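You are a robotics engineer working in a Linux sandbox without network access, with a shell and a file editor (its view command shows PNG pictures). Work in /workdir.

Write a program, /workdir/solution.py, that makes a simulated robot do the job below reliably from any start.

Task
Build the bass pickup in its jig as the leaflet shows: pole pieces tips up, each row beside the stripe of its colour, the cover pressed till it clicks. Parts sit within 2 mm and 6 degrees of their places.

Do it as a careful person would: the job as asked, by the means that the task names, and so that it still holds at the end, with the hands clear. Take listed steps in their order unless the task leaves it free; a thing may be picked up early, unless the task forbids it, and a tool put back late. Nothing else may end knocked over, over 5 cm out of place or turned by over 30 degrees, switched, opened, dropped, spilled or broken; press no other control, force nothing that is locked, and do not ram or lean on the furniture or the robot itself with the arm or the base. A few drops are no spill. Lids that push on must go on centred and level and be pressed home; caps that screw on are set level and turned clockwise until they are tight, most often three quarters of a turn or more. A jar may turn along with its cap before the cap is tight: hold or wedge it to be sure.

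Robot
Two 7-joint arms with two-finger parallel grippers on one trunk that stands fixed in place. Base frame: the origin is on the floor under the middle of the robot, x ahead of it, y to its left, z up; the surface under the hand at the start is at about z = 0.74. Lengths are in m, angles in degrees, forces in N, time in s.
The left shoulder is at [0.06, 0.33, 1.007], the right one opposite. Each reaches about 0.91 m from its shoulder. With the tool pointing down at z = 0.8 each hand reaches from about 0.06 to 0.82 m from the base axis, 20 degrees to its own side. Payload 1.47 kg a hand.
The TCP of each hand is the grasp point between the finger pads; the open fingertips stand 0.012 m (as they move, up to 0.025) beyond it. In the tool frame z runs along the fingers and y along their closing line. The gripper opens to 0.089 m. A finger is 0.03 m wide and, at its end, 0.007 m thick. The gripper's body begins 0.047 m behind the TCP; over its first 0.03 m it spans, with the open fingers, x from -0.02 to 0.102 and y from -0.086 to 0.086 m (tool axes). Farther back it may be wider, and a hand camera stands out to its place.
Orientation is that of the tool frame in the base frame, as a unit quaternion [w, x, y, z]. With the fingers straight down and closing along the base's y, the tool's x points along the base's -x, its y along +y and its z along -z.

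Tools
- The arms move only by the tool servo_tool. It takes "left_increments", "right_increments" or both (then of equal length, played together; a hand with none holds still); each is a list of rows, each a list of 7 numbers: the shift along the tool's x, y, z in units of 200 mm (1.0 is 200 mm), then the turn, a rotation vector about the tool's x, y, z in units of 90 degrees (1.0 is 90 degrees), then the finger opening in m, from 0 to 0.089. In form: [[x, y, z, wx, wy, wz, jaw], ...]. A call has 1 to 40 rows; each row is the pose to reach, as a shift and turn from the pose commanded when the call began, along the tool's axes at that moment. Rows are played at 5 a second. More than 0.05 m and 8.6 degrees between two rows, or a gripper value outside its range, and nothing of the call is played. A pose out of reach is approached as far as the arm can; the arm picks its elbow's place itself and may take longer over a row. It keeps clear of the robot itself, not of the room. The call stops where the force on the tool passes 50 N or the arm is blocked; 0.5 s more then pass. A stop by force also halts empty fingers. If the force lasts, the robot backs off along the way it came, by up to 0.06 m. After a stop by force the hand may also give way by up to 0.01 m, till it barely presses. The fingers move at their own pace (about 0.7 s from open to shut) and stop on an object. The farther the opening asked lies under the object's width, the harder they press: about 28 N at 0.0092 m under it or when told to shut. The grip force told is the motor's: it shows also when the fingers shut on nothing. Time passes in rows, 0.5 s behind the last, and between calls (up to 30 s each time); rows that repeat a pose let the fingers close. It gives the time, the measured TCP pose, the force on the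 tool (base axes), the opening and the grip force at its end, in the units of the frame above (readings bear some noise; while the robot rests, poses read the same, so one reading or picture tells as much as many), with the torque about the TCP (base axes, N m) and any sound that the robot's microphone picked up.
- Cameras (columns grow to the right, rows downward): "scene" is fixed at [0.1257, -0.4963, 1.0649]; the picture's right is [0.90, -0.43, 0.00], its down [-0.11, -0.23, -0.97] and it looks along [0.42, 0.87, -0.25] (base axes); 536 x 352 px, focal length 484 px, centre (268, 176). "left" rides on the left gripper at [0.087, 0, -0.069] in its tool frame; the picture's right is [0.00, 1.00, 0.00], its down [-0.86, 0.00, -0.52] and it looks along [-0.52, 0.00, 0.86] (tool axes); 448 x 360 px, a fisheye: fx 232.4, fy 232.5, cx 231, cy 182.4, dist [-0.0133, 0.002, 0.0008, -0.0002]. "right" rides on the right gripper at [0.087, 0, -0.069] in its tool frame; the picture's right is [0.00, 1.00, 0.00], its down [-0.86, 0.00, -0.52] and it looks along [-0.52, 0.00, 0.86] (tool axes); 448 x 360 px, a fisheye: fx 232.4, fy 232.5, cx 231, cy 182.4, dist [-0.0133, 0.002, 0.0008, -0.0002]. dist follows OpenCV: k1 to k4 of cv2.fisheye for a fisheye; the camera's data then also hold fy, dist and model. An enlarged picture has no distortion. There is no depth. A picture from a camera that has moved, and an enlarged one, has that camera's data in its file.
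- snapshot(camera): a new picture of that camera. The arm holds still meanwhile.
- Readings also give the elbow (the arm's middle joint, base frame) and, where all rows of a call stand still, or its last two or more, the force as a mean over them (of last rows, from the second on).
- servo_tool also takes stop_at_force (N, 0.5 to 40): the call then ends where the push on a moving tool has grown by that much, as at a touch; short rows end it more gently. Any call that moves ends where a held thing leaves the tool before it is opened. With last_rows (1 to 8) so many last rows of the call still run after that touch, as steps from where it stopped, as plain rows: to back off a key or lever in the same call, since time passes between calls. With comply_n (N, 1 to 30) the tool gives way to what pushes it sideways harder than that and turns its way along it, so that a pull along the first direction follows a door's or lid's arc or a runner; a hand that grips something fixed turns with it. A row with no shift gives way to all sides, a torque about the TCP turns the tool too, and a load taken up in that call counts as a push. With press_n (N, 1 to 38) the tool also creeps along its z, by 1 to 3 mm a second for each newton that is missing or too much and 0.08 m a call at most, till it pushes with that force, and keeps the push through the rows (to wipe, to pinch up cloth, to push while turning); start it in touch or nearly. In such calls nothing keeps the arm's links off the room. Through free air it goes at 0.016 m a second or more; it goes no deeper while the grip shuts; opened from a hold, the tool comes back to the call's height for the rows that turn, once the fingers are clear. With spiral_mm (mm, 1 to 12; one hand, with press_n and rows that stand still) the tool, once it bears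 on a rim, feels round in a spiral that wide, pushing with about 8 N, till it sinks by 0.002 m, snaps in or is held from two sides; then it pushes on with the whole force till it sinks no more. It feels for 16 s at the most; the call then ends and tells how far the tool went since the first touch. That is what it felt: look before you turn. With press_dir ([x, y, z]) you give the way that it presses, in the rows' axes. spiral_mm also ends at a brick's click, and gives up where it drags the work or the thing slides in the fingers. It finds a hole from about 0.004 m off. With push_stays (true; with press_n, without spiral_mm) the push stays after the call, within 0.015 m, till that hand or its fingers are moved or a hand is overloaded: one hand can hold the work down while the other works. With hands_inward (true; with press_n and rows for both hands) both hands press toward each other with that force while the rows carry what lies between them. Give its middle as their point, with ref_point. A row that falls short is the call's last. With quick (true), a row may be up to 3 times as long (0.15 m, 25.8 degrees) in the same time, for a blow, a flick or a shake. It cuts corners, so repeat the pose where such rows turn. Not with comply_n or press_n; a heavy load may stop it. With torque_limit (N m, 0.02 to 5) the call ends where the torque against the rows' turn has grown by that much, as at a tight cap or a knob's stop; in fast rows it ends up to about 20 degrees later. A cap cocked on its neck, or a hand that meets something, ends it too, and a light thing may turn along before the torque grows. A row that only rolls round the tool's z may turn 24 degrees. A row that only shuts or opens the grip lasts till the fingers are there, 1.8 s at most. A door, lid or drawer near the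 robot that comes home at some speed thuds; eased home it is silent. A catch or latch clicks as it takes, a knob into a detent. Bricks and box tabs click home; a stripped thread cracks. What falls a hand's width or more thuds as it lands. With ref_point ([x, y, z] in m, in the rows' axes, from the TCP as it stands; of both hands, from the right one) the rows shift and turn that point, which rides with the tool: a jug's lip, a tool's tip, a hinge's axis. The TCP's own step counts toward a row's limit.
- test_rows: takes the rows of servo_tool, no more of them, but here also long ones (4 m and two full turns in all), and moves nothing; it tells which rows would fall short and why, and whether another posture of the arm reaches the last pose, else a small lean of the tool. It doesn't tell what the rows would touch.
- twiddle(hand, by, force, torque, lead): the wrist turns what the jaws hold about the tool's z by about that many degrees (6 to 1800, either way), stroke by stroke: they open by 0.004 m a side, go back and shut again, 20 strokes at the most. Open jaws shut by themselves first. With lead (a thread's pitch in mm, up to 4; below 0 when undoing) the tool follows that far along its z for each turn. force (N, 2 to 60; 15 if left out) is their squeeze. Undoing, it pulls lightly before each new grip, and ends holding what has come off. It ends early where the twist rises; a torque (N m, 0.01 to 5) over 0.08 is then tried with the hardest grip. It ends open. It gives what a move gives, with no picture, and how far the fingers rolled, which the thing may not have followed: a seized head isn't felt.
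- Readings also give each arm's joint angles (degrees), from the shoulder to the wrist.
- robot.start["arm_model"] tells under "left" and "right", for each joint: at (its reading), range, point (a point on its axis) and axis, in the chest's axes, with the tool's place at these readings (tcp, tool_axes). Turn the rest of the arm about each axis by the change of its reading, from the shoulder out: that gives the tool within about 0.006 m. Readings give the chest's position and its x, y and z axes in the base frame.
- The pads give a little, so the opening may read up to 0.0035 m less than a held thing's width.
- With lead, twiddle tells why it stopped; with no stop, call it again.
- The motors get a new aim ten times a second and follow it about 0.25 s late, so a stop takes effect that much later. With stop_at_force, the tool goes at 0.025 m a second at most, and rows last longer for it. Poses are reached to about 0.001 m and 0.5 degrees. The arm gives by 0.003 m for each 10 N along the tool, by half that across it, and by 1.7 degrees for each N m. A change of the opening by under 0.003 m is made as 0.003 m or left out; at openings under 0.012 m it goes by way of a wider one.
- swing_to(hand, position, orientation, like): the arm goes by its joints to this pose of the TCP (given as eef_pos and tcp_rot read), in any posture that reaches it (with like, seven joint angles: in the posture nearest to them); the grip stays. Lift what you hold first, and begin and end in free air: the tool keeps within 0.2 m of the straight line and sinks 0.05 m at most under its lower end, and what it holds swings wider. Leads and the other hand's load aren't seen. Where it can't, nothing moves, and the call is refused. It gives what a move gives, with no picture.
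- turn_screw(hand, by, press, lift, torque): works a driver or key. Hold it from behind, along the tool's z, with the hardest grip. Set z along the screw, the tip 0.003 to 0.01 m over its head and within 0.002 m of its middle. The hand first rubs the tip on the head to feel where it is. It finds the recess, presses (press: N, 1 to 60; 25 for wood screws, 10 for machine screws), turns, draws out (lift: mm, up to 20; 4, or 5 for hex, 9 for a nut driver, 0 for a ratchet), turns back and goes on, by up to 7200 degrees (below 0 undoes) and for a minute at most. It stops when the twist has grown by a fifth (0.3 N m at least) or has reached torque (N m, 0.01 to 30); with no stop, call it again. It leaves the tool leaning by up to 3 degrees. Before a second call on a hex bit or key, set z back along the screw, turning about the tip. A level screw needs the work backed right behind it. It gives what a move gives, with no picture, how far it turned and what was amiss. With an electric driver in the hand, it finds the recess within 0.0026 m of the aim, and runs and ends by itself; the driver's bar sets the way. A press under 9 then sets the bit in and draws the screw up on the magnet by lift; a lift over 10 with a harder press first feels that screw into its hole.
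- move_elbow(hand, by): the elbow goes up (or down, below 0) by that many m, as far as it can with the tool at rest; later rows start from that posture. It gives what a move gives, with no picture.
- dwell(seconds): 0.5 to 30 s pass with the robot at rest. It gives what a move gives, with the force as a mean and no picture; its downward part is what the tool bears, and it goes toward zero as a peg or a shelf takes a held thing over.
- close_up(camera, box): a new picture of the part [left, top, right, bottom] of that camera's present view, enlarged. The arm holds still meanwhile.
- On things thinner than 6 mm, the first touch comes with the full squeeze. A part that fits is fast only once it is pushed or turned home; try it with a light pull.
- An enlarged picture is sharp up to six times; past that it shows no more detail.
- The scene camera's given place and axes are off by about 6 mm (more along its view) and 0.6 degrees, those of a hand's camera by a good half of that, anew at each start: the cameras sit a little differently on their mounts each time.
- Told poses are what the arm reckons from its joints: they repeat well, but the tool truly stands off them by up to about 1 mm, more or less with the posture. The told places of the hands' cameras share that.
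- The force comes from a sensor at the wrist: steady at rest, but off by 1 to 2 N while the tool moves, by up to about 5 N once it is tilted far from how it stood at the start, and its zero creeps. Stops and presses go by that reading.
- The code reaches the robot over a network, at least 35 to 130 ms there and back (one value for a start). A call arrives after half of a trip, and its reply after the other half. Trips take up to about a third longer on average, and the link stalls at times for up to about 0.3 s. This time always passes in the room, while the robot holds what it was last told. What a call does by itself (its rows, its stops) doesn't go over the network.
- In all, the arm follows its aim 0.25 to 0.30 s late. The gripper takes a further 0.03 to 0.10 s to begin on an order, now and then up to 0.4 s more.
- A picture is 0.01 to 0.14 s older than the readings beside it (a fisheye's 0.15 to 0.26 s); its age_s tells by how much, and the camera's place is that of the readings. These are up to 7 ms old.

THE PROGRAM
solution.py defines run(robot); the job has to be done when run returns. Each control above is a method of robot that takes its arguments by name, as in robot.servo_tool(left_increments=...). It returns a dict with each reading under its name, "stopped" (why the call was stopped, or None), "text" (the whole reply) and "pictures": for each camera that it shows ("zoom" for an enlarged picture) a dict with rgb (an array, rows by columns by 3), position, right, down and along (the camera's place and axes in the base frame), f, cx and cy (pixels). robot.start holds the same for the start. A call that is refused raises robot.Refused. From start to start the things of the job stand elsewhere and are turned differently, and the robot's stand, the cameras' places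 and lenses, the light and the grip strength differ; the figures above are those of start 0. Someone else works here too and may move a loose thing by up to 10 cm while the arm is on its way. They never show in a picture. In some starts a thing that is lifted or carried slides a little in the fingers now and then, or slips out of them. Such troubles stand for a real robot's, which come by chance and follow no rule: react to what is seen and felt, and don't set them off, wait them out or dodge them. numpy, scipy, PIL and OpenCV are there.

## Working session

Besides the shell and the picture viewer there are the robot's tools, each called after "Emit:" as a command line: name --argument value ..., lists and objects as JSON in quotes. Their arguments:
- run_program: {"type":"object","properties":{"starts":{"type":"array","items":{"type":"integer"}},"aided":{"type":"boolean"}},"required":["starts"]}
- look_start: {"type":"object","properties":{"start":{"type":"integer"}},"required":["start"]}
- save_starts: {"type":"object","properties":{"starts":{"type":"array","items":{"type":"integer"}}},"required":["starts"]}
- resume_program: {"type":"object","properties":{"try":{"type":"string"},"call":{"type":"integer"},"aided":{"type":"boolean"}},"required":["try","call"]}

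Start 0 reads:
time: 0.0
left_eef_pos: [0.4046, 0.4811, 1.0553]
left_tcp_rot: [0.0, 0.001, 1.0, -0.001]
left_wrist_force: [0.0, 0.0, 0.0]
left_wrist_torque: [0.0, 0.0, 0.0]
left_opening: 0.0888
left_finger_force: 0.0
left_joint angles: [-57.1, -23.0, 27.5, 122.2, 10.7, 78.7, 146.2]
left_elbow: [0.0409, 0.257, 1.295]
right_eef_pos: [0.5046, -0.0059, 1.0052]
right_tcp_rot: [0.0, -0.001, 1.0, 0.0]
right_wrist_force: [0.0, 0.0, 0.0]
right_wrist_torque: [0.0, 0.0, 0.0]
right_opening: 0.0888
right_finger_force: 0.0
right_joint angles: [16.3, 15.4, 22.9, 92.5, -6.2, 73.3, -139.8]
right_elbow: [0.174, -0.2751, 1.2771]
chest position: [0.0, 0.0001, 1.0069]
chest axes: [[1.0, 0.0004, 0.0], [-0.0004, 1.0, 0.0], [0.0, 0.0, 1.0]]
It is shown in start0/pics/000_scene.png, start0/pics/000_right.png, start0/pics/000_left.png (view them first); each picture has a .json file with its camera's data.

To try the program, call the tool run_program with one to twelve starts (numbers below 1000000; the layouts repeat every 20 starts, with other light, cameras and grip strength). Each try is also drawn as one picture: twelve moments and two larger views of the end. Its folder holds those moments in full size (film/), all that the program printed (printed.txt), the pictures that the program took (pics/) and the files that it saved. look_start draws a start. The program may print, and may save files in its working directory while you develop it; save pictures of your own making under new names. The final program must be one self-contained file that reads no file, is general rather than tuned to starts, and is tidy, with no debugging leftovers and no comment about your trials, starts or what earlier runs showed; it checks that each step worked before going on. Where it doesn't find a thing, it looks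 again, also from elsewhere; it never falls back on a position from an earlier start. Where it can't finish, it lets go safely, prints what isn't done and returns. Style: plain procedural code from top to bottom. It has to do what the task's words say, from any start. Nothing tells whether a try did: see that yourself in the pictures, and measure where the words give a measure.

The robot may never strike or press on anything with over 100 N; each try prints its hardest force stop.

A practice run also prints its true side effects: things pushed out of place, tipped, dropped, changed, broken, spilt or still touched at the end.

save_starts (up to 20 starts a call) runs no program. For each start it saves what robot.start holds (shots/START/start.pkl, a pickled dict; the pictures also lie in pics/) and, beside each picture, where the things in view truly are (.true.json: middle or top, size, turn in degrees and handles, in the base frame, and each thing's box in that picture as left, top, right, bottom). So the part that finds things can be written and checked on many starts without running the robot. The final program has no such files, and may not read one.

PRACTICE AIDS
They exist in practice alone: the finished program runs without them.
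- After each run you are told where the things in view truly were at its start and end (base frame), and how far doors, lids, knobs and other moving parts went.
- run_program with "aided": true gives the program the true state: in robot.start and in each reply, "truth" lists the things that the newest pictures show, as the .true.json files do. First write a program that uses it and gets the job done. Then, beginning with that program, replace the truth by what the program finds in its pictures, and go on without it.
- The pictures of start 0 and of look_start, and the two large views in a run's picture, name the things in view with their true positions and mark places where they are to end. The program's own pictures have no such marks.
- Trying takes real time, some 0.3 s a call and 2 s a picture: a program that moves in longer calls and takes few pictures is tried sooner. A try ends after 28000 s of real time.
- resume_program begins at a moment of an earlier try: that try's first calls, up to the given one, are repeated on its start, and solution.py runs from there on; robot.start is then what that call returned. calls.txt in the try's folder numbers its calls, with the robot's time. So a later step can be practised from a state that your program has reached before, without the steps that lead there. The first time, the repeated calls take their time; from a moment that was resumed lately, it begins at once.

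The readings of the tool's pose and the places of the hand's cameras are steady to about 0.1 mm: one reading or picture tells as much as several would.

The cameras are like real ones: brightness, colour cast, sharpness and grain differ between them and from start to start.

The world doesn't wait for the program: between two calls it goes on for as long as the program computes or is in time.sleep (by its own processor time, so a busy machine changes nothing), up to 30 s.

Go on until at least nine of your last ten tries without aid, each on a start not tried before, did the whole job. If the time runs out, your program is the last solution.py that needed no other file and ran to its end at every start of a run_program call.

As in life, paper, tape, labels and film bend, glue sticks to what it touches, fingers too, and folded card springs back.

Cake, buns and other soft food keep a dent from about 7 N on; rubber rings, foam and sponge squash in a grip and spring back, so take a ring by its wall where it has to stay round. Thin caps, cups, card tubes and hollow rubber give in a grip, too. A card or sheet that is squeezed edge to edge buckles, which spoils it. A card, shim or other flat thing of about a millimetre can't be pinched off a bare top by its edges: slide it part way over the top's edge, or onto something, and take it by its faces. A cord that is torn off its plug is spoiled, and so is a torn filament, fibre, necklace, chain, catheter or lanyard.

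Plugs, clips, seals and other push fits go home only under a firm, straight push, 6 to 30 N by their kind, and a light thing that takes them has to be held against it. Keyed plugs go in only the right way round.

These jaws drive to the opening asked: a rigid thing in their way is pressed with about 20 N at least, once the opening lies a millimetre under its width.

```bash
cd /workdir; ls -laR . | head -50; cat start0/pics/*.json; nproc; free -g; python3 -c "import cv2, numpy, scipy; print(cv2.__version__, numpy.__version__, scipy.__version__)"
```

```text
.:
total 16
drwxr-xr-x  4 agent agent 4096 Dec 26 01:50 .
drwxr-xr-x 22 root  root  4096 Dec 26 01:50 ..
drwxr-xr-x  2 agent agent 4096 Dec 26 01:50 pics
drwxr-xr-x  3 agent agent 4096 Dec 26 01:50 start0

./pics:
total 8
drwxr-xr-x 2 agent agent 4096 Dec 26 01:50 .
drwxr-xr-x 4 agent agent 4096 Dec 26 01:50 ..

./start0:
total 12
drwxr-xr-x 3 agent agent 4096 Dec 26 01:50 .
drwxr-xr-x 4 agent agent 4096 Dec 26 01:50 ..
drwxr-xr-x 2 agent agent 4096 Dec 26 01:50 pics

./start0/pics:
total 792
drwxr-xr-x 2 agent agent   4096 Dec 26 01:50 .
drwxr-xr-x 3 agent agent   4096 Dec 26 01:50 ..
-rw-r--r-- 1 agent agent    270 Jan  1  1970 000_left.json
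-rw-r--r-- 1 agent agent 221308 Jan  1  1970 000_left.png
-rw-r--r-- 1 agent agent    271 Jan  1  1970 000_right.json
-rw-r--r-- 1 agent agent 264603 Jan  1  1970 000_right.png
-rw-r--r-- 1 agent agent    196 Jan  1  1970 000_scene.json
-rw-r--r-- 1 agent agent 298808 Jan  1  1970 000_scene.png
{"position": [0.3183, 0.4812, 1.1245], "right": [0.0017, 1.0, -0.0027], "down": [0.8555, -0.0, 0.5178], "along": [0.5178, -0.0031, -0.8555], "f": 232.4, "cx": 231.0, "cy": 182.4, "fy": 232.5, "dist": [-0.0133, 0.002, 0.0008, -0.0002], "model": "fisheye", "age_s": 0.196}{"position": [0.4174, -0.0049, 1.0744], "right": [-0.0008, 1.0, -0.0001], "down": [0.856, 0.0008, 0.5169], "along": [0.5169, 0.0002, -0.856], "f": 232.4, "cx": 231.0, "cy": 182.4, "fy": 232.5, "dist": [-0.0133, 0.002, 0.0008, -0.0002], "model": "fisheye", "age_s": 0.237}{"position": [0.1257, -0.4963, 1.0649], "right": [0.9007, -0.4345, 0.0], "down": [-0.1087, -0.2252, -0.9682], "along": [0.4207, 0.872, -0.25], "f": 483.6, "cx": 268.0, "cy": 176.0, "age_s": 0.025}2
               total        used        free      shared  buff/cache   available
Mem:               3           0           3           0           0           3
Swap:              0           0           0
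4.12.0 2.3.5 1.16.1
```

View /workdir/start0/pics/000_scene.png

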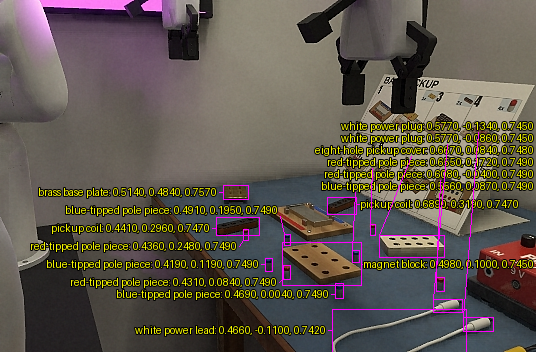

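View /workdir/start0/pics/000_right.png

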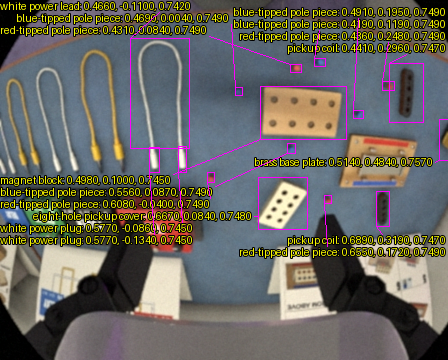

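View /workdir/start0/pics/000_left.png

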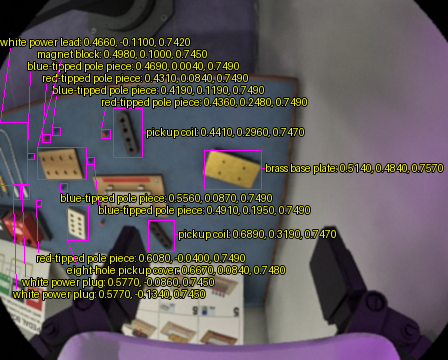

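Emit:
save_starts --starts '[0,1,2,3,4,5,6,7,8,9,10,11,12,13,14,15,16,17,18,19]'

```text
shots/0: start.pkl, pics/000_scene.true.json, pics/000_right.true.json, pics/000_left.true.json
shots/1: start.pkl, pics/000_scene.true.json, pics/000_right.true.json, pics/000_left.true.json
shots/2: start.pkl, pics/000_scene.true.json, pics/000_right.true.json, pics/000_left.true.json
shots/3: start.pkl, pics/000_scene.true.json, pics/000_right.true.json, pics/000_left.true.json
shots/4: start.pkl, pics/000_scene.true.json, pics/000_right.true.json, pics/000_left.true.json
shots/5: start.pkl, pics/000_scene.true.json, pics/000_right.true.json, pics/000_left.true.json
shots/6: start.pkl, pics/000_scene.true.json, pics/000_right.true.json, pics/000_left.true.json
shots/7: start.pkl, pics/000_scene.true.json, pics/000_right.true.json, pics/000_left.true.json
shots/8: start.pkl, pics/000_scene.true.json, pics/000_right.true.json, pics/000_left.true.json
shots/9: start.pkl, pics/000_scene.true.json, pics/000_right.true.json, pics/000_left.true.json
shots/10: start.pkl, pics/000_scene.true.json, pics/000_right.true.json, pics/000_left.true.json
shots/11: start.pkl, pics/000_scene.true.json, pics/000_right.true.json, pics/000_left.true.json
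shots/12: start.pkl, pics/000_scene.true.json, pics/000_right.true.json, pics/000_left.true.json
shots/13: start.pkl, pics/000_scene.true.json, pics/000_right.true.json, pics/000_left.true.json
shots/14: start.pkl, pics/000_scene.true.json, pics/000_right.true.json, pics/000_left.true.json
shots/15: start.pkl, pics/000_scene.true.json, pics/000_right.true.json, pics/000_left.true.json
shots/16: start.pkl, pics/000_scene.true.json, pics/000_right.true.json, pics/000_left.true.json
shots/17: start.pkl, pics/000_scene.true.json, pics/000_right.true.json, pics/000_left.true.json
shots/18: start.pkl, pics/000_scene.true.json, pics/000_right.true.json, pics/000_left.true.json
shots/19: start.pkl, pics/000_scene.true.json, pics/000_right.true.json, pics/000_left.true.json
```

```bash
cd /workdir; ls -R shots/0; cat shots/0/pics/000_scene.true.json; echo; cat shots/0/pics/000_right.true.json; echo; python3 -c "
import pickle
s=pickle.load(open('shots/0/start.pkl','rb'))
for k,v in s.items():
    if k=='pictures':
        for c,p in v.items(): print(c,{a:(b.shape if hasattr(b,'shape') and b.ndim>1 else b) for a,b in p.items()})
    else: print(k,repr(v))
"
```

```text
shots/0:
pics
start.pkl

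shots/0/pics:
000_left.json
000_left.png
000_left.true.json
000_right.json
000_right.png
000_right.true.json
000_scene.json
000_scene.png
000_scene.true.json
{"time_s": 0.0, "things": [{"name": "brass base plate", "centre": [0.514, 0.484, 0.757], "size": [0.094, 0.052, 0.011], "yaw": -110.0, "tilt": 0, "foot_top_z": [0.752, 0.763], "box": [223, 185, 248, 199]}, {"name": "pickup coil", "centre": [0.689, 0.319, 0.747], "size": [0.088, 0.023, 0.014], "yaw": -158.0, "tilt": 0, "foot_top_z": [0.74, 0.754], "box": [327, 197, 356, 214]}, {"name": "pickup coil", "centre": [0.441, 0.296, 0.747], "size": [0.088, 0.023, 0.014], "yaw": 8.0, "tilt": 0, "foot_top_z": [0.74, 0.754], "box": [216, 217, 259, 235]}, {"name": "red-tipped pole piece", "centre": [0.436, 0.248, 0.749], "size": [0.01, 0.01, 0.018], "yaw": -13.0, "tilt": 0, "foot_top_z": [0.74, 0.757], "box": [243, 229, 248, 240]}, {"name": "blue-tipped pole piece", "centre": [0.419, 0.119, 0.749], "size": [0.01, 0.01, 0.018], "yaw": 104.0, "tilt": 0, "foot_top_z": [0.74, 0.757], "box": [265, 258, 272, 271]}, {"name": "blue-tipped pole piece", "centre": [0.556, 0.087, 0.749], "size": [0.01, 0.01, 0.018], "yaw": 44.0, "tilt": 0, "foot_top_z": [0.74, 0.757], "box": [352, 250, 359, 262]}, {"name": "red-tipped pole piece", "centre": [0.608, -0.04, 0.749], "size": [0.01, 0.01, 0.018], "yaw": 18.0, "tilt": 0, "foot_top_z": [0.74, 0.757], "box": [436, 277, 444, 291]}, {"name": "blue-tipped pole piece", "centre": [0.491, 0.195, 0.749], "size": [0.01, 0.01, 0.018], "yaw": 21.0, "tilt": 0, "foot_top_z": [0.74, 0.757], "box": [284, 234, 290, 245]}, {"name": "red-tipped pole piece", "centre": [0.655, 0.172, 0.749], "size": [0.01, 0.01, 0.018], "yaw": 6.0, "tilt": 0, "foot_top_z": [0.74, 0.757], "box": [370, 224, 375, 235]}, {"name": "red-tipped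 pole piece", "centre": [0.431, 0.084, 0.749], "size": [0.01, 0.01, 0.018], "yaw": -140.0, "tilt": 0, "foot_top_z": [0.74, 0.757], "box": [283, 265, 290, 279]}, {"name": "blue-tipped pole piece", "centre": [0.469, 0.004, 0.749], "size": [0.01, 0.01, 0.018], "yaw": -143.0, "tilt": 0, "foot_top_z": [0.74, 0.757], "box": [335, 283, 343, 298]}, {"name": "eight-hole pickup cover", "centre": [0.667, 0.084, 0.748], "size": [0.093, 0.051, 0.016], "yaw": 157.0, "tilt": 0, "foot_top_z": [0.74, 0.756], "box": [379, 235, 444, 257]}, {"name": "magnet block", "centre": [0.498, 0.1, 0.745], "size": [0.12, 0.072, 0.011], "yaw": -90.0, "tilt": 0, "foot_top_z": [0.74, 0.751], "box": [282, 242, 361, 285]}, {"name": "white power plug", "centre": [0.577, -0.086, 0.745], "size": [0.011, 0.011, 0.046], "yaw": 90.0, "tilt": 90, "foot_top_z": [0.74, 0.751], "box": [433, 299, 462, 312]}, {"name": "white power lead", "centre": [0.466, -0.11, 0.742], "corners": [[0.399, -0.09, 0.742], [0.397, -0.132, 0.742], [0.556, -0.134, 0.745], [0.556, -0.086, 0.745]], "top_z": 0.745, "box": [332, 309, 466, 352]}, {"name": "white power plug", "centre": [0.577, -0.134, 0.745], "size": [0.011, 0.011, 0.046], "yaw": 90.0, "tilt": 90, "foot_top_z": [0.74, 0.751], "box": [463, 317, 493, 331]}]}
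{"time_s": 0.0, "things": [{"name": "brass base plate", "centre": [0.514, 0.484, 0.757], "size": [0.094, 0.052, 0.011], "yaw": -110.0, "tilt": 0, "foot_top_z": [0.752, 0.763], "box": [439, 119, 468, 160]}, {"name": "pickup coil", "centre": [0.689, 0.319, 0.747], "size": [0.088, 0.023, 0.014], "yaw": -158.0, "tilt": 0, "foot_top_z": [0.74, 0.754], "box": [376, 191, 389, 226]}, {"name": "pickup coil", "centre": [0.441, 0.296, 0.747], "size": [0.088, 0.023, 0.014], "yaw": 8.0, "tilt": 0, "foot_top_z": [0.74, 0.754], "box": [389, 63, 423, 122]}, {"name": "red-tipped pole piece", "centre": [0.436, 0.248, 0.749], "size": [0.01, 0.01, 0.018], "yaw": -13.0, "tilt": 0, "foot_top_z": [0.74, 0.757], "box": [382, 81, 394, 90]}, {"name": "blue-tipped pole piece", "centre": [0.419, 0.119, 0.749], "size": [0.01, 0.01, 0.018], "yaw": 104.0, "tilt": 0, "foot_top_z": [0.74, 0.757], "box": [314, 58, 325, 66]}, {"name": "blue-tipped pole piece", "centre": [0.556, 0.087, 0.749], "size": [0.01, 0.01, 0.018], "yaw": 44.0, "tilt": 0, "foot_top_z": [0.74, 0.757], "box": [287, 143, 295, 153]}, {"name": "red-tipped pole piece", "centre": [0.608, -0.04, 0.749], "size": [0.01, 0.01, 0.018], "yaw": 18.0, "tilt": 0, "foot_top_z": [0.74, 0.757], "box": [207, 172, 214, 182]}, {"name": "blue-tipped pole piece", "centre": [0.491, 0.195, 0.749], "size": [0.01, 0.01, 0.018], "yaw": 21.0, "tilt": 0, "foot_top_z": [0.74, 0.757], "box": [353, 110, 363, 118]}, {"name": "red-tipped pole piece", "centre": [0.655, 0.172, 0.749], "size": [0.01, 0.01, 0.018], "yaw": 6.0, "tilt": 0, "foot_top_z": [0.74, 0.757], "box": [324, 195, 331, 203]}, {"name": "red-tipped pole piece", "centre": [0.431, 0.084, 0.749], "size": [0.01, 0.01, 0.018], "yaw": -140.0, "tilt": 0, "foot_top_z": [0.74, 0.757], "box": [290, 64, 301, 72]},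 {"name": "blue-tipped pole piece", "centre": [0.469, 0.004, 0.749], "size": [0.01, 0.01, 0.018], "yaw": -143.0, "tilt": 0, "foot_top_z": [0.74, 0.757], "box": [235, 87, 242, 95]}, {"name": "eight-hole pickup cover", "centre": [0.667, 0.084, 0.748], "size": [0.093, 0.051, 0.016], "yaw": 157.0, "tilt": 0, "foot_top_z": [0.74, 0.756], "box": [258, 177, 307, 229]}, {"name": "magnet block", "centre": [0.498, 0.1, 0.745], "size": [0.12, 0.072, 0.011], "yaw": -90.0, "tilt": 0, "foot_top_z": [0.74, 0.751], "box": [260, 86, 346, 139]}, {"name": "white power plug", "centre": [0.577, -0.086, 0.745], "size": [0.011, 0.011, 0.046], "yaw": 90.0, "tilt": 90, "foot_top_z": [0.74, 0.751], "box": [178, 146, 186, 172]}, {"name": "white power lead", "centre": [0.466, -0.11, 0.742], "corners": [[0.399, -0.09, 0.742], [0.397, -0.132, 0.742], [0.556, -0.134, 0.745], [0.556, -0.086, 0.745]], "top_z": 0.745, "box": [130, 38, 189, 148]}, {"name": "white power plug", "centre": [0.577, -0.134, 0.745], "size": [0.011, 0.011, 0.046], "yaw": 90.0, "tilt": 90, "foot_top_z": [0.74, 0.751], "box": [149, 147, 159, 172]}]}
stopped None
text 'time: 0.0\nleft_eef_pos: [0.4046, 0.4811, 1.0553]\nleft_tcp_rot: [0.0, 0.001, 1.0, -0.001]\nleft_wrist_force: [0.0, 0.0, 0.0]\nleft_wrist_torque: [0.0, 0.0, 0.0]\nleft_opening: 0.0888\nleft_finger_force: 0.0\nleft_joint angles: [-57.1, -23.0, 27.5, 122.2, 10.7, 78.7, 146.2]\nleft_elbow: [0.0409, 0.257, 1.295]\nright_eef_pos: [0.5046, -0.0059, 1.0052]\nright_tcp_rot: [0.0, -0.001, 1.0, 0.0]\nright_wrist_force: [0.0, 0.0, 0.0]\nright_wrist_torque: [0.0, 0.0, 0.0]\nright_opening: 0.0888\nright_finger_force: 0.0\nright_joint angles: [16.3, 15.4, 22.9, 92.5, -6.2, 73.3, -139.8]\nright_elbow: [0.174, -0.2751, 1.2771]\nchest position: [0.0, 0.0001, 1.0069]\nchest axes: [[1.0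, 0.0004, 0.0], [-0.0004, 1.0, 0.0], [0.0, 0.0, 1.0]]'
time 0.0
left_eef_pos [0.4046, 0.4811, 1.0553]
left_tcp_rot [0.0, 0.001, 1.0, -0.001]
left_wrist_force [0.0, 0.0, 0.0]
left_wrist_torque [0.0, 0.0, 0.0]
left_opening 0.0888
left_finger_force 0.0
left_joint angles [-57.1, -23.0, 27.5, 122.2, 10.7, 78.7, 146.2]
left_elbow [0.0409, 0.257, 1.295]
right_eef_pos [0.5046, -0.0059, 1.0052]
right_tcp_rot [0.0, -0.001, 1.0, 0.0]
right_wrist_force [0.0, 0.0, 0.0]
right_wrist_torque [0.0, 0.0, 0.0]
right_opening 0.0888
right_finger_force 0.0
right_joint angles [16.3, 15.4, 22.9, 92.5, -6.2, 73.3, -139.8]
right_elbow [0.174, -0.2751, 1.2771]
chest position [0.0, 0.0001, 1.0069]
chest axes [[1.0, 0.0004, 0.0], [-0.0004, 1.0, 0.0], [0.0, 0.0, 1.0]]
scene {'position': array([ 0.1257, -0.4963,  1.0649]), 'right': array([ 0.9007, -0.4345,  0.    ]), 'down': array([-0.1087, -0.2252, -0.9682]), 'along': array([ 0.4207,  0.872 , -0.25  ]), 'f': 483.6, 'cx': 268.0, 'cy': 176.0, 'age_s': 0.025, 'rgb': (352, 536, 3)}
right {'position': array([ 0.4174, -0.0049,  1.0744]), 'right': array([-8.e-04,  1.e+00, -1.e-04]), 'down': array([8.560e-01, 8.000e-04, 5.169e-01]), 'along': array([ 5.169e-01,  2.000e-04, -8.560e-01]), 'f': 232.4, 'cx': 231.0, 'cy': 182.4, 'fy': 232.5, 'dist': array([-0.0133,  0.002 ,  0.0008, -0.0002]), 'model': 'fisheye', 'age_s': 0.237, 'rgb': (360, 448, 3)}
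left {'position': array([0.3183, 0.4812, 1.1245]), 'right': array([ 0.0017,  1.    , -0.0027]), 'down': array([ 0.8555, -0.    ,  0.5178]), 'along': array([ 0.5178, -0.0031, -0.8555]), 'f': 232.4, 'cx': 231.0, 'cy': 182.4, 'fy': 232.5, 'dist': array([-0.0133,  0.002 ,  0.0008, -0.0002]), 'model': 'fisheye', 'age_s': 0.196, 'rgb': (360, 448, 3)}
arm_model {'left': {'at': [-57.12, -22.99, 27.49, 122.18, 10.69, 78.65, 146.23], 'range': [[-175.0, 175.0], [-116.0, 118.0], [-175.0, 175.0], [-3.0, 181.0], [-175.0, 175.0], [-95.0, 178.0], [-175.0, 175.0]], 'point': [[0.06, 0.33, 0.0], [0.06, 0.33, 0.0], [-0.0021, 0.2339, 0.2697], [0.0415, 0.2567, 0.2879], [0.3414, 0.4392, 0.2951], [0.3414, 0.4392, 0.2951], [0.4048, 0.4812, 0.1981]], 'axis': [[0.0, 0.0, -1.0], [-0.8398, 0.5429, 0.0], [0.212, 0.328, -0.9206], [-0.5144, 0.8384, 0.1803], [-0.8162, -0.5431, 0.1971], [-0.5542, 0.8324, -0.0017], [-0.0006, 0.0016, 1.0]], 'slides': [False, False, False, False, False, False, False], 'tcp': [0.4049, 0.481, 0.0483], 'tool_axes': [[-1.0, 0.0019, -0.0006], [0.0019, 1.0, -0.0016], [0.0006, -0.0016, -1.0]]}, 'right': {'at': [16.33, 15.44, 22.89, 92.5, -6.18, 73.31, -139.78], 'range': [[-175.0, 175.0], [-116.0, 118.0], [-175.0, 175.0], [-3.0, 181.0], [-175.0, 175.0], [-95.0, 178.0], [-175.0, 175.0]], 'point': [[0.06, -0.33, 0.0], [0.06, -0.33, 0.0], [0.1349, -0.3081, 0.2824], [0.1739, -0.2754, 0.2695], [0.4465, -0.0555, 0.245], [0.4465, -0.0555, 0.245], [0.5045, -0.0063, 0.148]], 'axis': [[0.0, 0.0, 1.0], [-0.2811, 0.9597, 0.0], [0.2555, 0.0749, 0.9639], [-0.6187, 0.7787, 0.1036], [0.731, 0.619, -0.2871], [-0.6461, 0.7632, 0.0004], [-0.0002, 0.0004, -1.0]], 'slides': [False, False, False, False, False, False, False], 'tcp': [0.5045, -0.0063, -0.0018], 'tool_axes': [[-1.0, -0.0006, 0.0002], [-0.0006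, 1.0, 0.0004], [-0.0002, 0.0004, -1.0]]}}
```

View /workdir/shots/0/pics/000_scene.png

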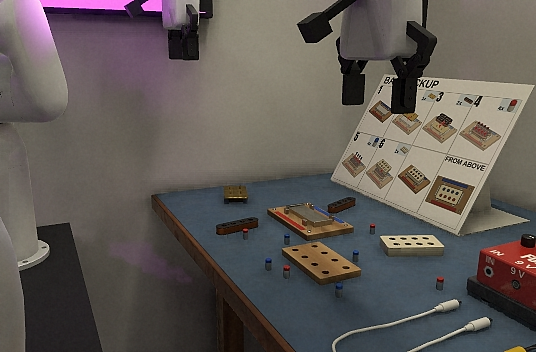

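```bash
cd /workdir; mkdir -p tmp; cat > mont.py <<'E'
import cv2,numpy as np,sys
def mont(files,cols,out,scale=1.0,labels=None):
    ims=[cv2.imread(f) if isinstance(f,str) else f for f in files]
    ims=[cv2.resize(i,None,fx=scale,fy=scale,interpolation=cv2.INTER_CUBIC if scale>1 else cv2.INTER_AREA) for i in ims]
    h=max(i.shape[0] for i in ims);w=max(i.shape[1] for i in ims)
    rows=(len(ims)+cols-1)//cols
    M=np.zeros((rows*h,cols*w,3),np.uint8)
    for k,i in enumerate(ims):
        r,c=divmod(k,cols); M[r*h:r*h+i.shape[0],c*w:c*w+i.shape[1]]=i
        cv2.putText(M,str(labels[k]) if labels else str(k),(c*w+4,r*h+16),0,0.5,(0,255,255),1)
    cv2.imwrite(out,M)
if __name__=='__main__':
    mont(sys.argv[4:],int(sys.argv[2]),sys.argv[1],float(sys.argv[3]),[f.split('/')[-1] for f in sys.argv[4:]])
E
python3 -c "
from mont import mont
mont([f'shots/{i}/pics/000_scene.png' for i in range(9)],3,'tmp/a.png')
mont([f'shots/{i}/pics/000_scene.png' for i in range(9,20)],3,'tmp/b.png',labels=list(range(9,20)))
mont([f'shots/{i}/pics/000_right.png' for i in range(12)],4,'tmp/c.png')
mont([f'shots/{i}/pics/000_left.png' for i in range(12)],4,'tmp/d.png')
"
```

```text
(no output)
```

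View /workdir/tmp/a.png

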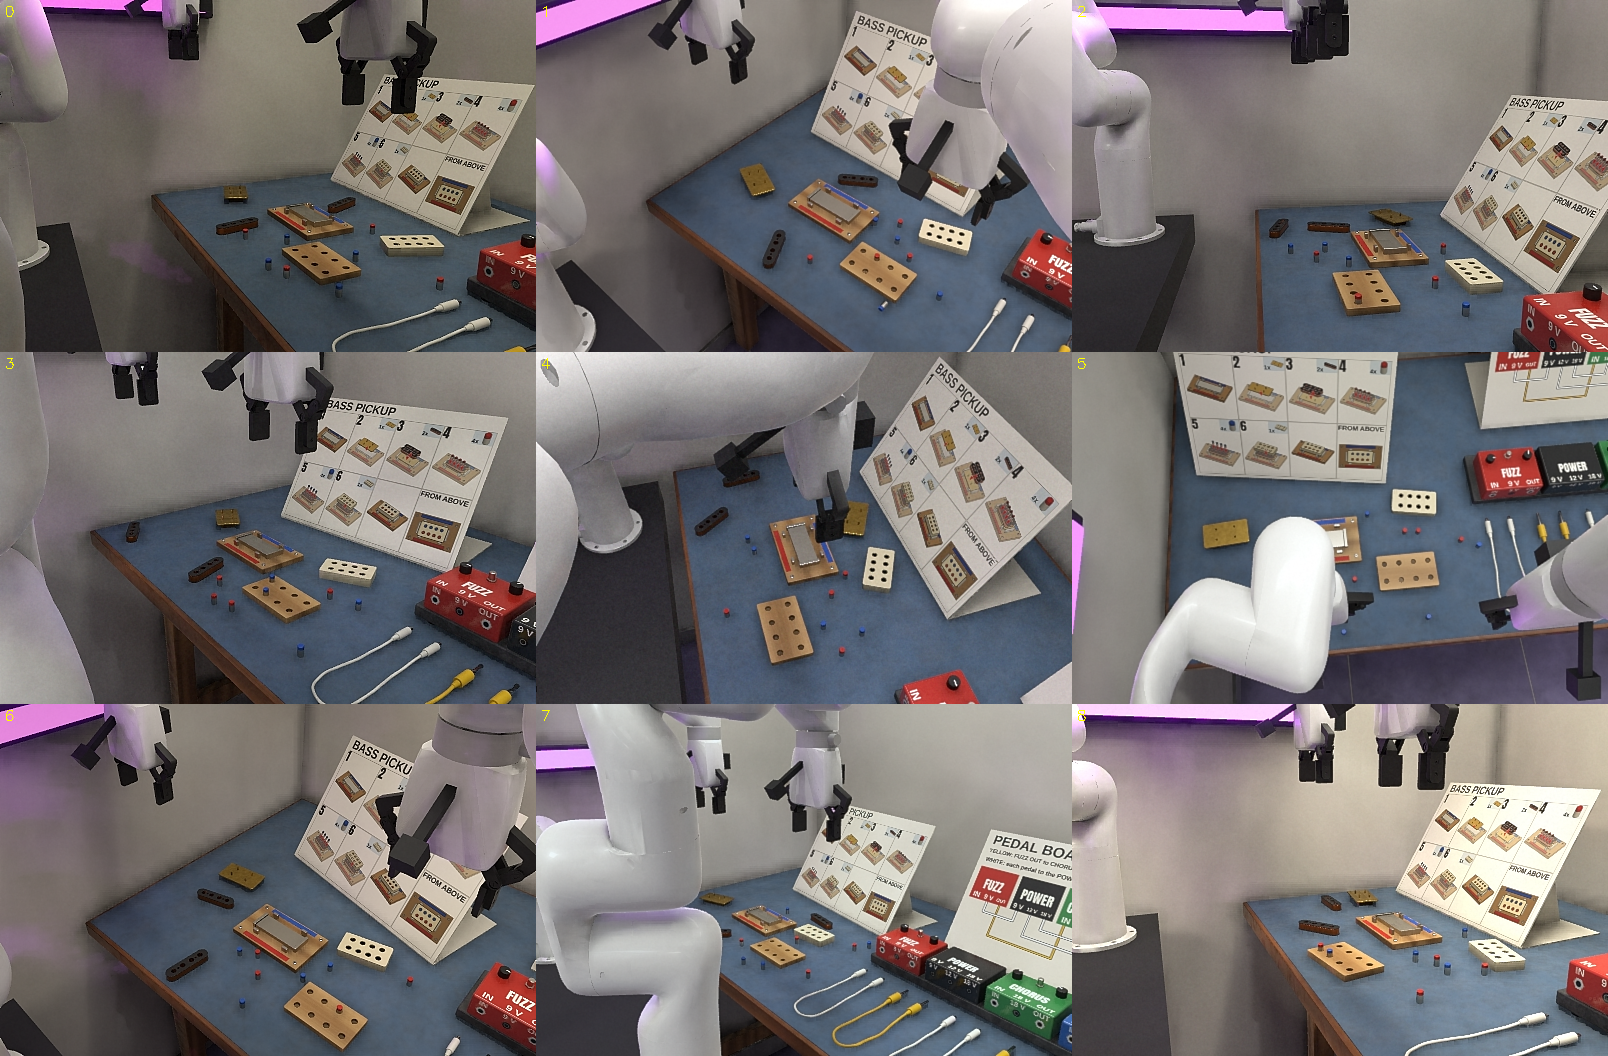

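View /workdir/tmp/c.png

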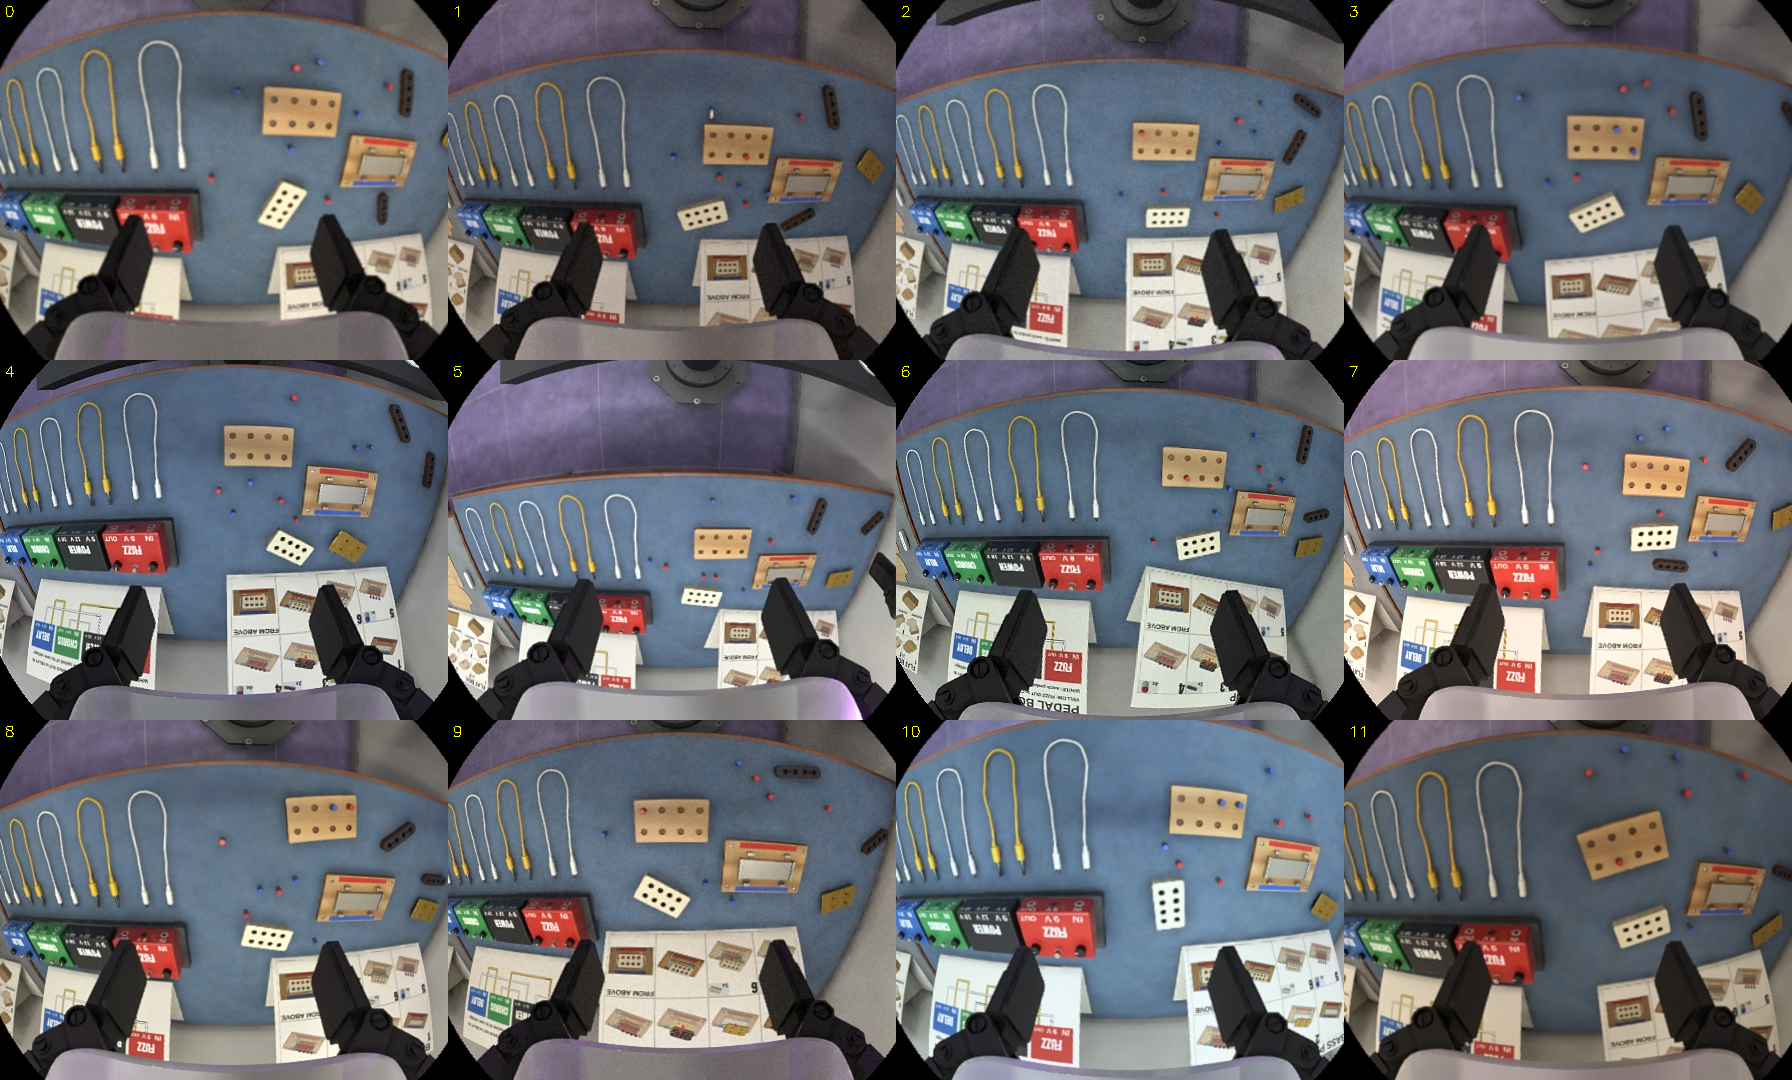

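```bash
cd /workdir; cat > tab.py <<'E'
import json,pickle,sys
def truth(i):
    T={}
    for c in ['scene','right','left']:
        for t in json.load(open(f'shots/{i}/pics/000_{c}.true.json'))['things']:
            T[(t['name'],tuple(t['centre']))]=t
    return list(T.values())
if __name__=='__main__':
  for i in range(20):
    s=pickle.load(open(f'shots/{i}/start.pkl','rb'))
    print('==',i,'L',s['left_eef_pos'],'R',s['right_eef_pos'])
    T=sorted(truth(i),key=lambda t:t['name'])
    print('  '+'; '.join(f"{t['name'].split()[0][:5]}{'-coil' if 'coil' in t['name'] else ''} {t['centre'][0]:.3f},{t['centre'][1]:.3f},{t['centre'][2]:.3f}"+(f" y{t['yaw']:.0f}" if 'pole' not in t['name'] or t['tilt'] else '')+(f" TILT{t['tilt']}" if t['tilt'] else '') for t in T if any(k in t['name'] for k in ['pole','pickup','brass','magnet','jig'])))
E
python3 tab.py; python3 -c "
from tab import truth
print({t['name'] for i in range(20) for t in truth(i)})"
```

```text
== 0 L [0.4046, 0.4811, 1.0553] R [0.5046, -0.0059, 1.0052]
  blue- 0.419,0.119,0.749; blue- 0.556,0.087,0.749; blue- 0.491,0.195,0.749; blue- 0.469,0.004,0.749; brass 0.514,0.484,0.757 y-110; eight 0.667,0.084,0.748 y157; magne 0.498,0.100,0.745 y-90; picku-coil 0.689,0.319,0.747 y-158; picku-coil 0.441,0.296,0.747 y8; red-t 0.436,0.248,0.749; red-t 0.608,-0.040,0.749; red-t 0.655,0.172,0.749; red-t 0.431,0.084,0.749
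== 1 L [0.4623, 0.3316, 1.065] R [0.4539, -0.0887, 1.0351]
  blue- 0.590,0.024,0.749; blue- 0.452,-0.036,0.745 y-92 TILT90; blue- 0.603,0.084,0.749; blue- 0.529,-0.099,0.749; brass 0.538,0.349,0.757 y-117; eight 0.656,-0.041,0.748 y-72; magne 0.507,0.012,0.745 y-90; picku-coil 0.682,0.183,0.747 y-57; picku-coil 0.423,0.189,0.747 y-155; red-t 0.446,0.121,0.749; red-t 0.567,-0.016,0.749; red-t 0.525,0.028,0.754; red-t 0.630,0.044,0.749
== 2 L [0.3909, 0.2485, 1.0779] R [0.3844, -0.0742, 1.0749]
  blue- 0.358,0.182,0.749; blue- 0.447,0.106,0.749; blue- 0.419,0.180,0.749; blue- 0.563,-0.083,0.749; brass 0.582,0.337,0.757 y-69; eight 0.620,0.019,0.748 y-89; magne 0.448,0.000,0.745 y-90; picku-coil 0.443,0.299,0.747 y-20; picku-coil 0.345,0.311,0.747 y-108; red-t 0.398,0.136,0.749; red-t 0.430,-0.045,0.754; red-t 0.620,0.135,0.749; red-t 0.555,0.003,0.749
== 3 L [0.3886, 0.2516, 1.0539] R [0.46, -0.0456, 1.0228]
  blue- 0.480,0.015,0.754; blue- 0.579,-0.097,0.749; blue- 0.516,0.045,0.754; blue- 0.430,-0.131,0.749; brass 0.619,0.348,0.757 y-119; eight 0.648,-0.007,0.748 y-60; magne 0.498,0.000,0.745 y-90; picku-coil 0.415,0.409,0.747 y-119; picku-coil 0.452,0.158,0.747 y20; red-t 0.446,0.104,0.749; red-t 0.417,0.021,0.749; red-t 0.406,0.057,0.749; red-t 0.567,-0.045,0.749
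== 4 L [0.4114, 0.3406, 1.0549] R [0.3883, -0.0497, 1.0819]
  blue- 0.334,0.187,0.749; blue- 0.475,-0.044,0.749; blue- 0.327,0.221,0.749; blue- 0.415,-0.014,0.749; brass 0.553,0.215,0.757 y-117; eight 0.553,0.076,0.748 y-118; magne 0.348,0.000,0.745 y-90; picku-coil 0.265,0.293,0.747 y-145; picku-coil 0.349,0.411,0.747 y6; red-t 0.487,0.079,0.749; red-t 0.429,-0.071,0.749; red-t 0.448,0.045,0.749; red-t 0.258,0.057,0.749
== 5 L [0.422, 0.1902, 1.0096] R [0.3801, -0.0933, 1.0903]
  blue- 0.437,0.141,0.749; blue- 0.450,-0.027,0.749; blue- 0.589,-0.156,0.749; brass 0.664,0.368,0.757 y-86; eight 0.698,-0.036,0.748 y80; magne 0.548,0.000,0.745 y-90; picku-coil 0.486,0.420,0.747 y136; picku-coil 0.478,0.217,0.747 y-8; red-t 0.604,-0.121,0.749; red-t 0.632,-0.035,0.749
== 6 L [0.4729, 0.4328, 1.0346] R [0.489, -0.0742, 1.0896]
  blue- 0.525,0.121,0.749; blue- 0.577,0.100,0.749; blue- 0.495,0.248,0.749; blue- 0.414,0.161,0.749; brass 0.658,0.403,0.757 y-82; eight 0.651,0.075,0.748 y-76; magne 0.490,0.046,0.745 y-89; picku-coil 0.408,0.296,0.747 y174; picku-coil 0.570,0.394,0.747 y105; red-t 0.476,0.184,0.749; red-t 0.643,-0.024,0.749; red-t 0.512,0.218,0.749; red-t 0.508,0.031,0.754
== 7 L [0.41, 0.2148, 1.0575] R [0.4424, -0.1361, 1.0572]
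  blue- 0.363,0.009,0.749; blue- 0.383,-0.036,0.749; blue- 0.613,0.176,0.749; blue- 0.634,-0.111,0.749; brass 0.504,0.373,0.757 y-69; eight 0.569,0.012,0.748 y-86; magne 0.448,0.000,0.745 y-90; picku-coil 0.385,0.179,0.747 y-39; picku-coil 0.641,0.067,0.747 y-98; red-t 0.408,0.088,0.749; red-t 0.435,-0.125,0.749; red-t 0.517,0.015,0.749; red-t 0.599,-0.098,0.749
== 8 L [0.4569, 0.2763, 1.0279] R [0.4569, -0.0753, 1.0317]
  blue- 0.411,0.081,0.754; blue- 0.540,0.034,0.749; blue- 0.680,0.099,0.749; blue- 0.559,-0.026,0.749; brass 0.605,0.388,0.757 y-99; eight 0.664,-0.006,0.748 y79; magne 0.431,0.069,0.745 y-81; picku-coil 0.526,0.382,0.747 y-89; picku-coil 0.444,0.231,0.747 y129; red-t 0.406,0.111,0.754; red-t 0.475,-0.089,0.749; red-t 0.562,0.007,0.749; red-t 0.610,-0.048,0.749
== 9 L [0.3725, 0.3825, 1.0378] R [0.4626, 0.0146, 1.0502]
  blue- 0.561,0.060,0.749; blue- 0.348,0.105,0.749; blue- 0.467,-0.115,0.749; brass 0.590,0.365,0.757 y-72; eight 0.588,-0.019,0.748 y-121; magne 0.448,0.000,0.745 y-90; picku-coil 0.446,0.436,0.747 y132; picku-coil 0.347,0.211,0.747 y-81; picku 0.768,0.069,0.873 y-89; red-t 0.401,0.281,0.749; red-t 0.430,-0.045,0.754; red-t 0.398,0.160,0.749; red-t 0.370,0.133,0.749
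== 10 L [0.4661, 0.3623, 1.0683] R [0.486, -0.1233, 1.017]
  blue- 0.430,0.015,0.754; blue- 0.366,0.099,0.749; blue- 0.430,0.045,0.754; blue- 0.504,-0.065,0.749; brass 0.617,0.336,0.757 y-108; eight 0.608,-0.050,0.748 y9; magne 0.448,0.000,0.745 y-90; picku-coil 0.482,0.391,0.747 y-137; picku-coil 0.370,0.410,0.747 y39; red-t 0.448,0.129,0.749; red-t 0.561,0.034,0.749; red-t 0.426,0.198,0.749; red-t 0.533,-0.041,0.749
== 11 L [0.4622, 0.2675, 1.017] R [0.4497, -0.1086, 0.9896]
  blue- 0.454,0.140,0.749; blue- 0.326,0.028,0.749; blue- 0.604,0.107,0.749; blue- 0.326,-0.044,0.749; brass 0.626,0.339,0.757 y-52; eight 0.602,0.011,0.748 y-68; magne 0.459,-0.036,0.745 y-70; picku-coil 0.484,0.326,0.747 y-98; picku-coil 0.373,0.366,0.747 y-48; red-t 0.327,0.147,0.749; red-t 0.360,-0.090,0.749; red-t 0.375,0.047,0.749; red-t 0.481,-0.044,0.754
== 12 L [0.4531, 0.4041, 1.0614] R [0.3905, -0.0283, 1.0909]
  blue- 0.354,0.154,0.749; blue- 0.302,0.023,0.754; blue- 0.513,0.169,0.749; blue- 0.444,-0.003,0.749; brass 0.552,0.346,0.757 y-60; eight 0.551,0.020,0.748 y68; magne 0.316,0.041,0.745 y-77; picku-coil 0.351,0.459,0.747 y-26; picku-coil 0.301,0.259,0.747 y-32; red-t 0.289,0.081,0.754; red-t 0.470,0.071,0.749; red-t 0.534,0.205,0.749; red-t 0.462,0.037,0.749
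== 13 L [0.4548, 0.3186, 1.0812] R [0.3841, -0.0775, 1.0795]
  blue- 0.384,0.029,0.749; blue- 0.430,-0.015,0.754; blue- 0.344,0.130,0.749; blue- 0.517,-0.065,0.749; brass 0.606,0.335,0.757 y-116; eight 0.608,0.007,0.748 y-66; magne 0.448,0.000,0.745 y-90; picku-coil 0.417,0.395,0.747 y84; picku-coil 0.511,0.332,0.747 y-91; red-t 0.345,0.098,0.749; red-t 0.520,-0.022,0.749; red-t 0.377,0.097,0.749; red-t 0.382,-0.032,0.749
== 14 L [0.411, 0.4916, 1.0381] R [0.3907, -0.0278, 1.0856]
  blue- 0.407,0.107,0.749; blue- 0.560,0.005,0.749; blue- 0.385,0.275,0.749; blue- 0.492,-0.042,0.749; brass 0.636,0.434,0.757 y-90; eight 0.621,0.052,0.748 y-84; magne 0.498,0.100,0.745 y-90; picku-coil 0.639,0.535,0.747 y144; picku-coil 0.481,0.356,0.747 y79; red-t 0.508,0.235,0.749; red-t 0.394,0.158,0.749; red-t 0.599,0.130,0.749; red-t 0.480,0.086,0.754
== 15 L [0.3456, 0.4109, 1.0739] R [0.4625, -0.0064, 1.0788]
  blue- 0.333,0.138,0.749; blue- 0.527,-0.063,0.749; blue- 0.359,0.218,0.749; blue- 0.479,0.036,0.749; brass 0.585,0.376,0.757 y-88; eight 0.551,0.032,0.748 y-122; magne 0.398,0.050,0.745 y-90; picku-coil 0.587,0.251,0.747 y-105; picku-coil 0.430,0.365,0.747 y-129; picku 0.733,0.115,0.873 y-90; red-t 0.380,0.095,0.754; red-t 0.311,0.029,0.749; red-t 0.299,0.145,0.749
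== 16 L [0.4196, 0.3303, 1.0565] R [0.4615, -0.0303, 1.0389]
  blue- 0.526,0.098,0.749; blue- 0.303,-0.048,0.749; blue- 0.276,0.135,0.749; blue- 0.442,-0.124,0.749; brass 0.462,0.388,0.757 y-107; eight 0.530,-0.053,0.748 y170; magne 0.348,0.000,0.745 y-90; picku-coil 0.250,0.209,0.747 y-91; picku-coil 0.276,0.338,0.747 y-3; red-t 0.338,0.128,0.749; red-t 0.412,-0.089,0.749; red-t 0.366,0.015,0.754; red-t 0.512,0.129,0.749
== 17 L [0.4578, 0.4631, 0.9873] R [0.4626, 0.0142, 1.0608]
  blue- 0.324,0.218,0.749; blue- 0.281,0.121,0.749; blue- 0.374,0.188,0.749; blue- 0.422,-0.031,0.749; brass 0.504,0.459,0.757 y-110; eight 0.525,0.096,0.748 y-88; magne 0.398,0.100,0.745 y-90; picku-coil 0.380,0.353,0.747 y-48; picku-coil 0.373,0.517,0.747 y-51; red-t 0.360,0.261,0.749; red-t 0.308,0.051,0.749; red-t 0.608,0.131,0.749; red-t 0.373,0.032,0.749
== 18 L [0.4367, 0.3067, 0.9909] R [0.532, -0.0753, 1.0334]
  blue- 0.338,0.018,0.749; blue- 0.419,-0.094,0.749; blue- 0.466,0.045,0.754; blue- 0.496,-0.019,0.749; brass 0.551,0.320,0.757 y-95; eight 0.608,-0.021,0.748 y25; magne 0.448,0.000,0.745 y-90; picku-coil 0.394,0.117,0.747 y41; picku-coil 0.466,0.319,0.747 y-62; red-t 0.351,0.054,0.749; red-t 0.522,-0.063,0.749; red-t 0.402,0.002,0.749; red-t 0.379,-0.035,0.749
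== 19 L [0.4159, 0.3521, 1.0159] R [0.5282, -0.0882, 1.0086]
  blue- 0.447,0.013,0.749; blue- 0.515,-0.020,0.749; blue- 0.313,0.168,0.749; blue- 0.339,0.092,0.749; brass 0.482,0.336,0.757 y-105; eight 0.549,0.099,0.748 y-95; magne 0.348,0.000,0.745 y-90; picku-coil 0.551,0.221,0.747 y108; picku-coil 0.374,0.400,0.747 y75; red-t 0.348,0.181,0.749; red-t 0.476,-0.084,0.749; red-t 0.285,0.107,0.749; red-t 0.493,0.074,0.749
{'blue-tipped pole piece', 'yellow patch plug', 'white power plug', 'pickup leaflet', 'small cork block', 'white power lead', 'eight-hole pickup cover', 'magnet block', 'yellow patch lead', 'pickup coil', 'red-tipped pole piece', 'brass base plate'}
```

Emit:
look_start --start 1

```text
time: 0.0
left_eef_pos: [0.4623, 0.3316, 1.065]
left_tcp_rot: [0.0, -0.001, 1.0, -0.001]
left_wrist_force: [0.0, 0.0, 0.0]
left_wrist_torque: [0.0, 0.0, 0.0]
left_opening: 0.0887
left_finger_force: 0.1
left_joint angles: [-57.6, -23.7, 46.9, 115.7, 17.4, 81.5, 164.1]
left_elbow: [0.0468, 0.2381, 1.29]
right_eef_pos: [0.4539, -0.0887, 1.0351]
right_tcp_rot: [-0.001, 0.0, 1.0, 0.001]
right_wrist_force: [0.0, 0.0, 0.0]
right_wrist_torque: [0.0, 0.0, 0.0]
right_opening: 0.0887
right_finger_force: 0.1
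right_joint angles: [26.0, -3.4, 5.2, 109.4, 0.5, 73.9, -148.9]
right_elbow: [0.09, -0.3099, 1.3029]
chest position: [-0.0, 0.0001, 1.0071]
chest axes: [[1.0, 0.0004, 0.0], [-0.0004, 1.0, 0.0], [0.0, 0.0, 1.0]]
pictures: runs/002_start1/pics/000_scene.png, runs/002_start1/pics/000_right.png, runs/002_start1/pics/000_left.png
```

```bash
cd /workdir; python3 mont.py tmp/a.png 2 1.7 runs/002_start1/pics/000_scene.png runs/002_start1/pics/000_right.png runs/002_start1/pics/000_left.png; grep -h -o '{"name": "small cork[^}]*}' shots/*/pics/*.true.json | head -3;  grep -h -o '{"name": "pickup leaflet[^}]*}' shots/*/pics/*.true.json | head -3; grep -h -o '{"name": "[a-z-]* pole piece[^}]*"tilt": 90[^}]*}' shots/*/pics/*.true.json
```

```text
{"name": "small cork block", "centre": [0.551, 0.32, 0.746], "size": [0.07, 0.032, 0.012], "yaw": -95.0, "tilt": 0, "foot_top_z": [0.74, 0.752]}
{"name": "small cork block", "centre": [0.551, 0.32, 0.746], "size": [0.07, 0.032, 0.012], "yaw": -95.0, "tilt": 0, "foot_top_z": [0.74, 0.752]}
{"name": "small cork block", "centre": [0.551, 0.32, 0.746], "size": [0.07, 0.032, 0.012], "yaw": -95.0, "tilt": 0, "foot_top_z": [0.74, 0.752], "box": [202, 208, 227, 217]}
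{"name": "pickup leaflet", "centre": [0.733, 0.115, 0.873], "size": [0.42, 0.193, 0.265], "yaw": -90.0, "tilt": 0, "foot_top_z": [0.74, 1.005], "box": [23, 218, 206, 356]}
{"name": "pickup leaflet", "centre": [0.733, 0.115, 0.873], "size": [0.42, 0.193, 0.265], "yaw": -90.0, "tilt": 0, "foot_top_z": [0.74, 1.005], "box": [171, 189, 405, 332]}
{"name": "pickup leaflet", "centre": [0.733, 0.115, 0.873], "size": [0.42, 0.193, 0.265], "yaw": -90.0, "tilt": 0, "foot_top_z": [0.74, 1.005], "box": [69, 0, 301, 162]}
{"name": "blue-tipped pole piece", "centre": [0.452, -0.036, 0.745], "size": [0.01, 0.01, 0.018], "yaw": -92.0, "tilt": 90, "foot_top_z": [0.739, 0.75], "box": [52, 113, 59, 124]}
{"name": "blue-tipped pole piece", "centre": [0.452, -0.036, 0.745], "size": [0.01, 0.01, 0.018], "yaw": -92.0, "tilt": 90, "foot_top_z": [0.739, 0.75], "box": [260, 107, 268, 119]}
{"name": "blue-tipped pole piece", "centre": [0.452, -0.036, 0.745], "size": [0.01, 0.01, 0.018], "yaw": -92.0, "tilt": 90, "foot_top_z": [0.739, 0.75], "box": [342, 301, 352, 312]}
```

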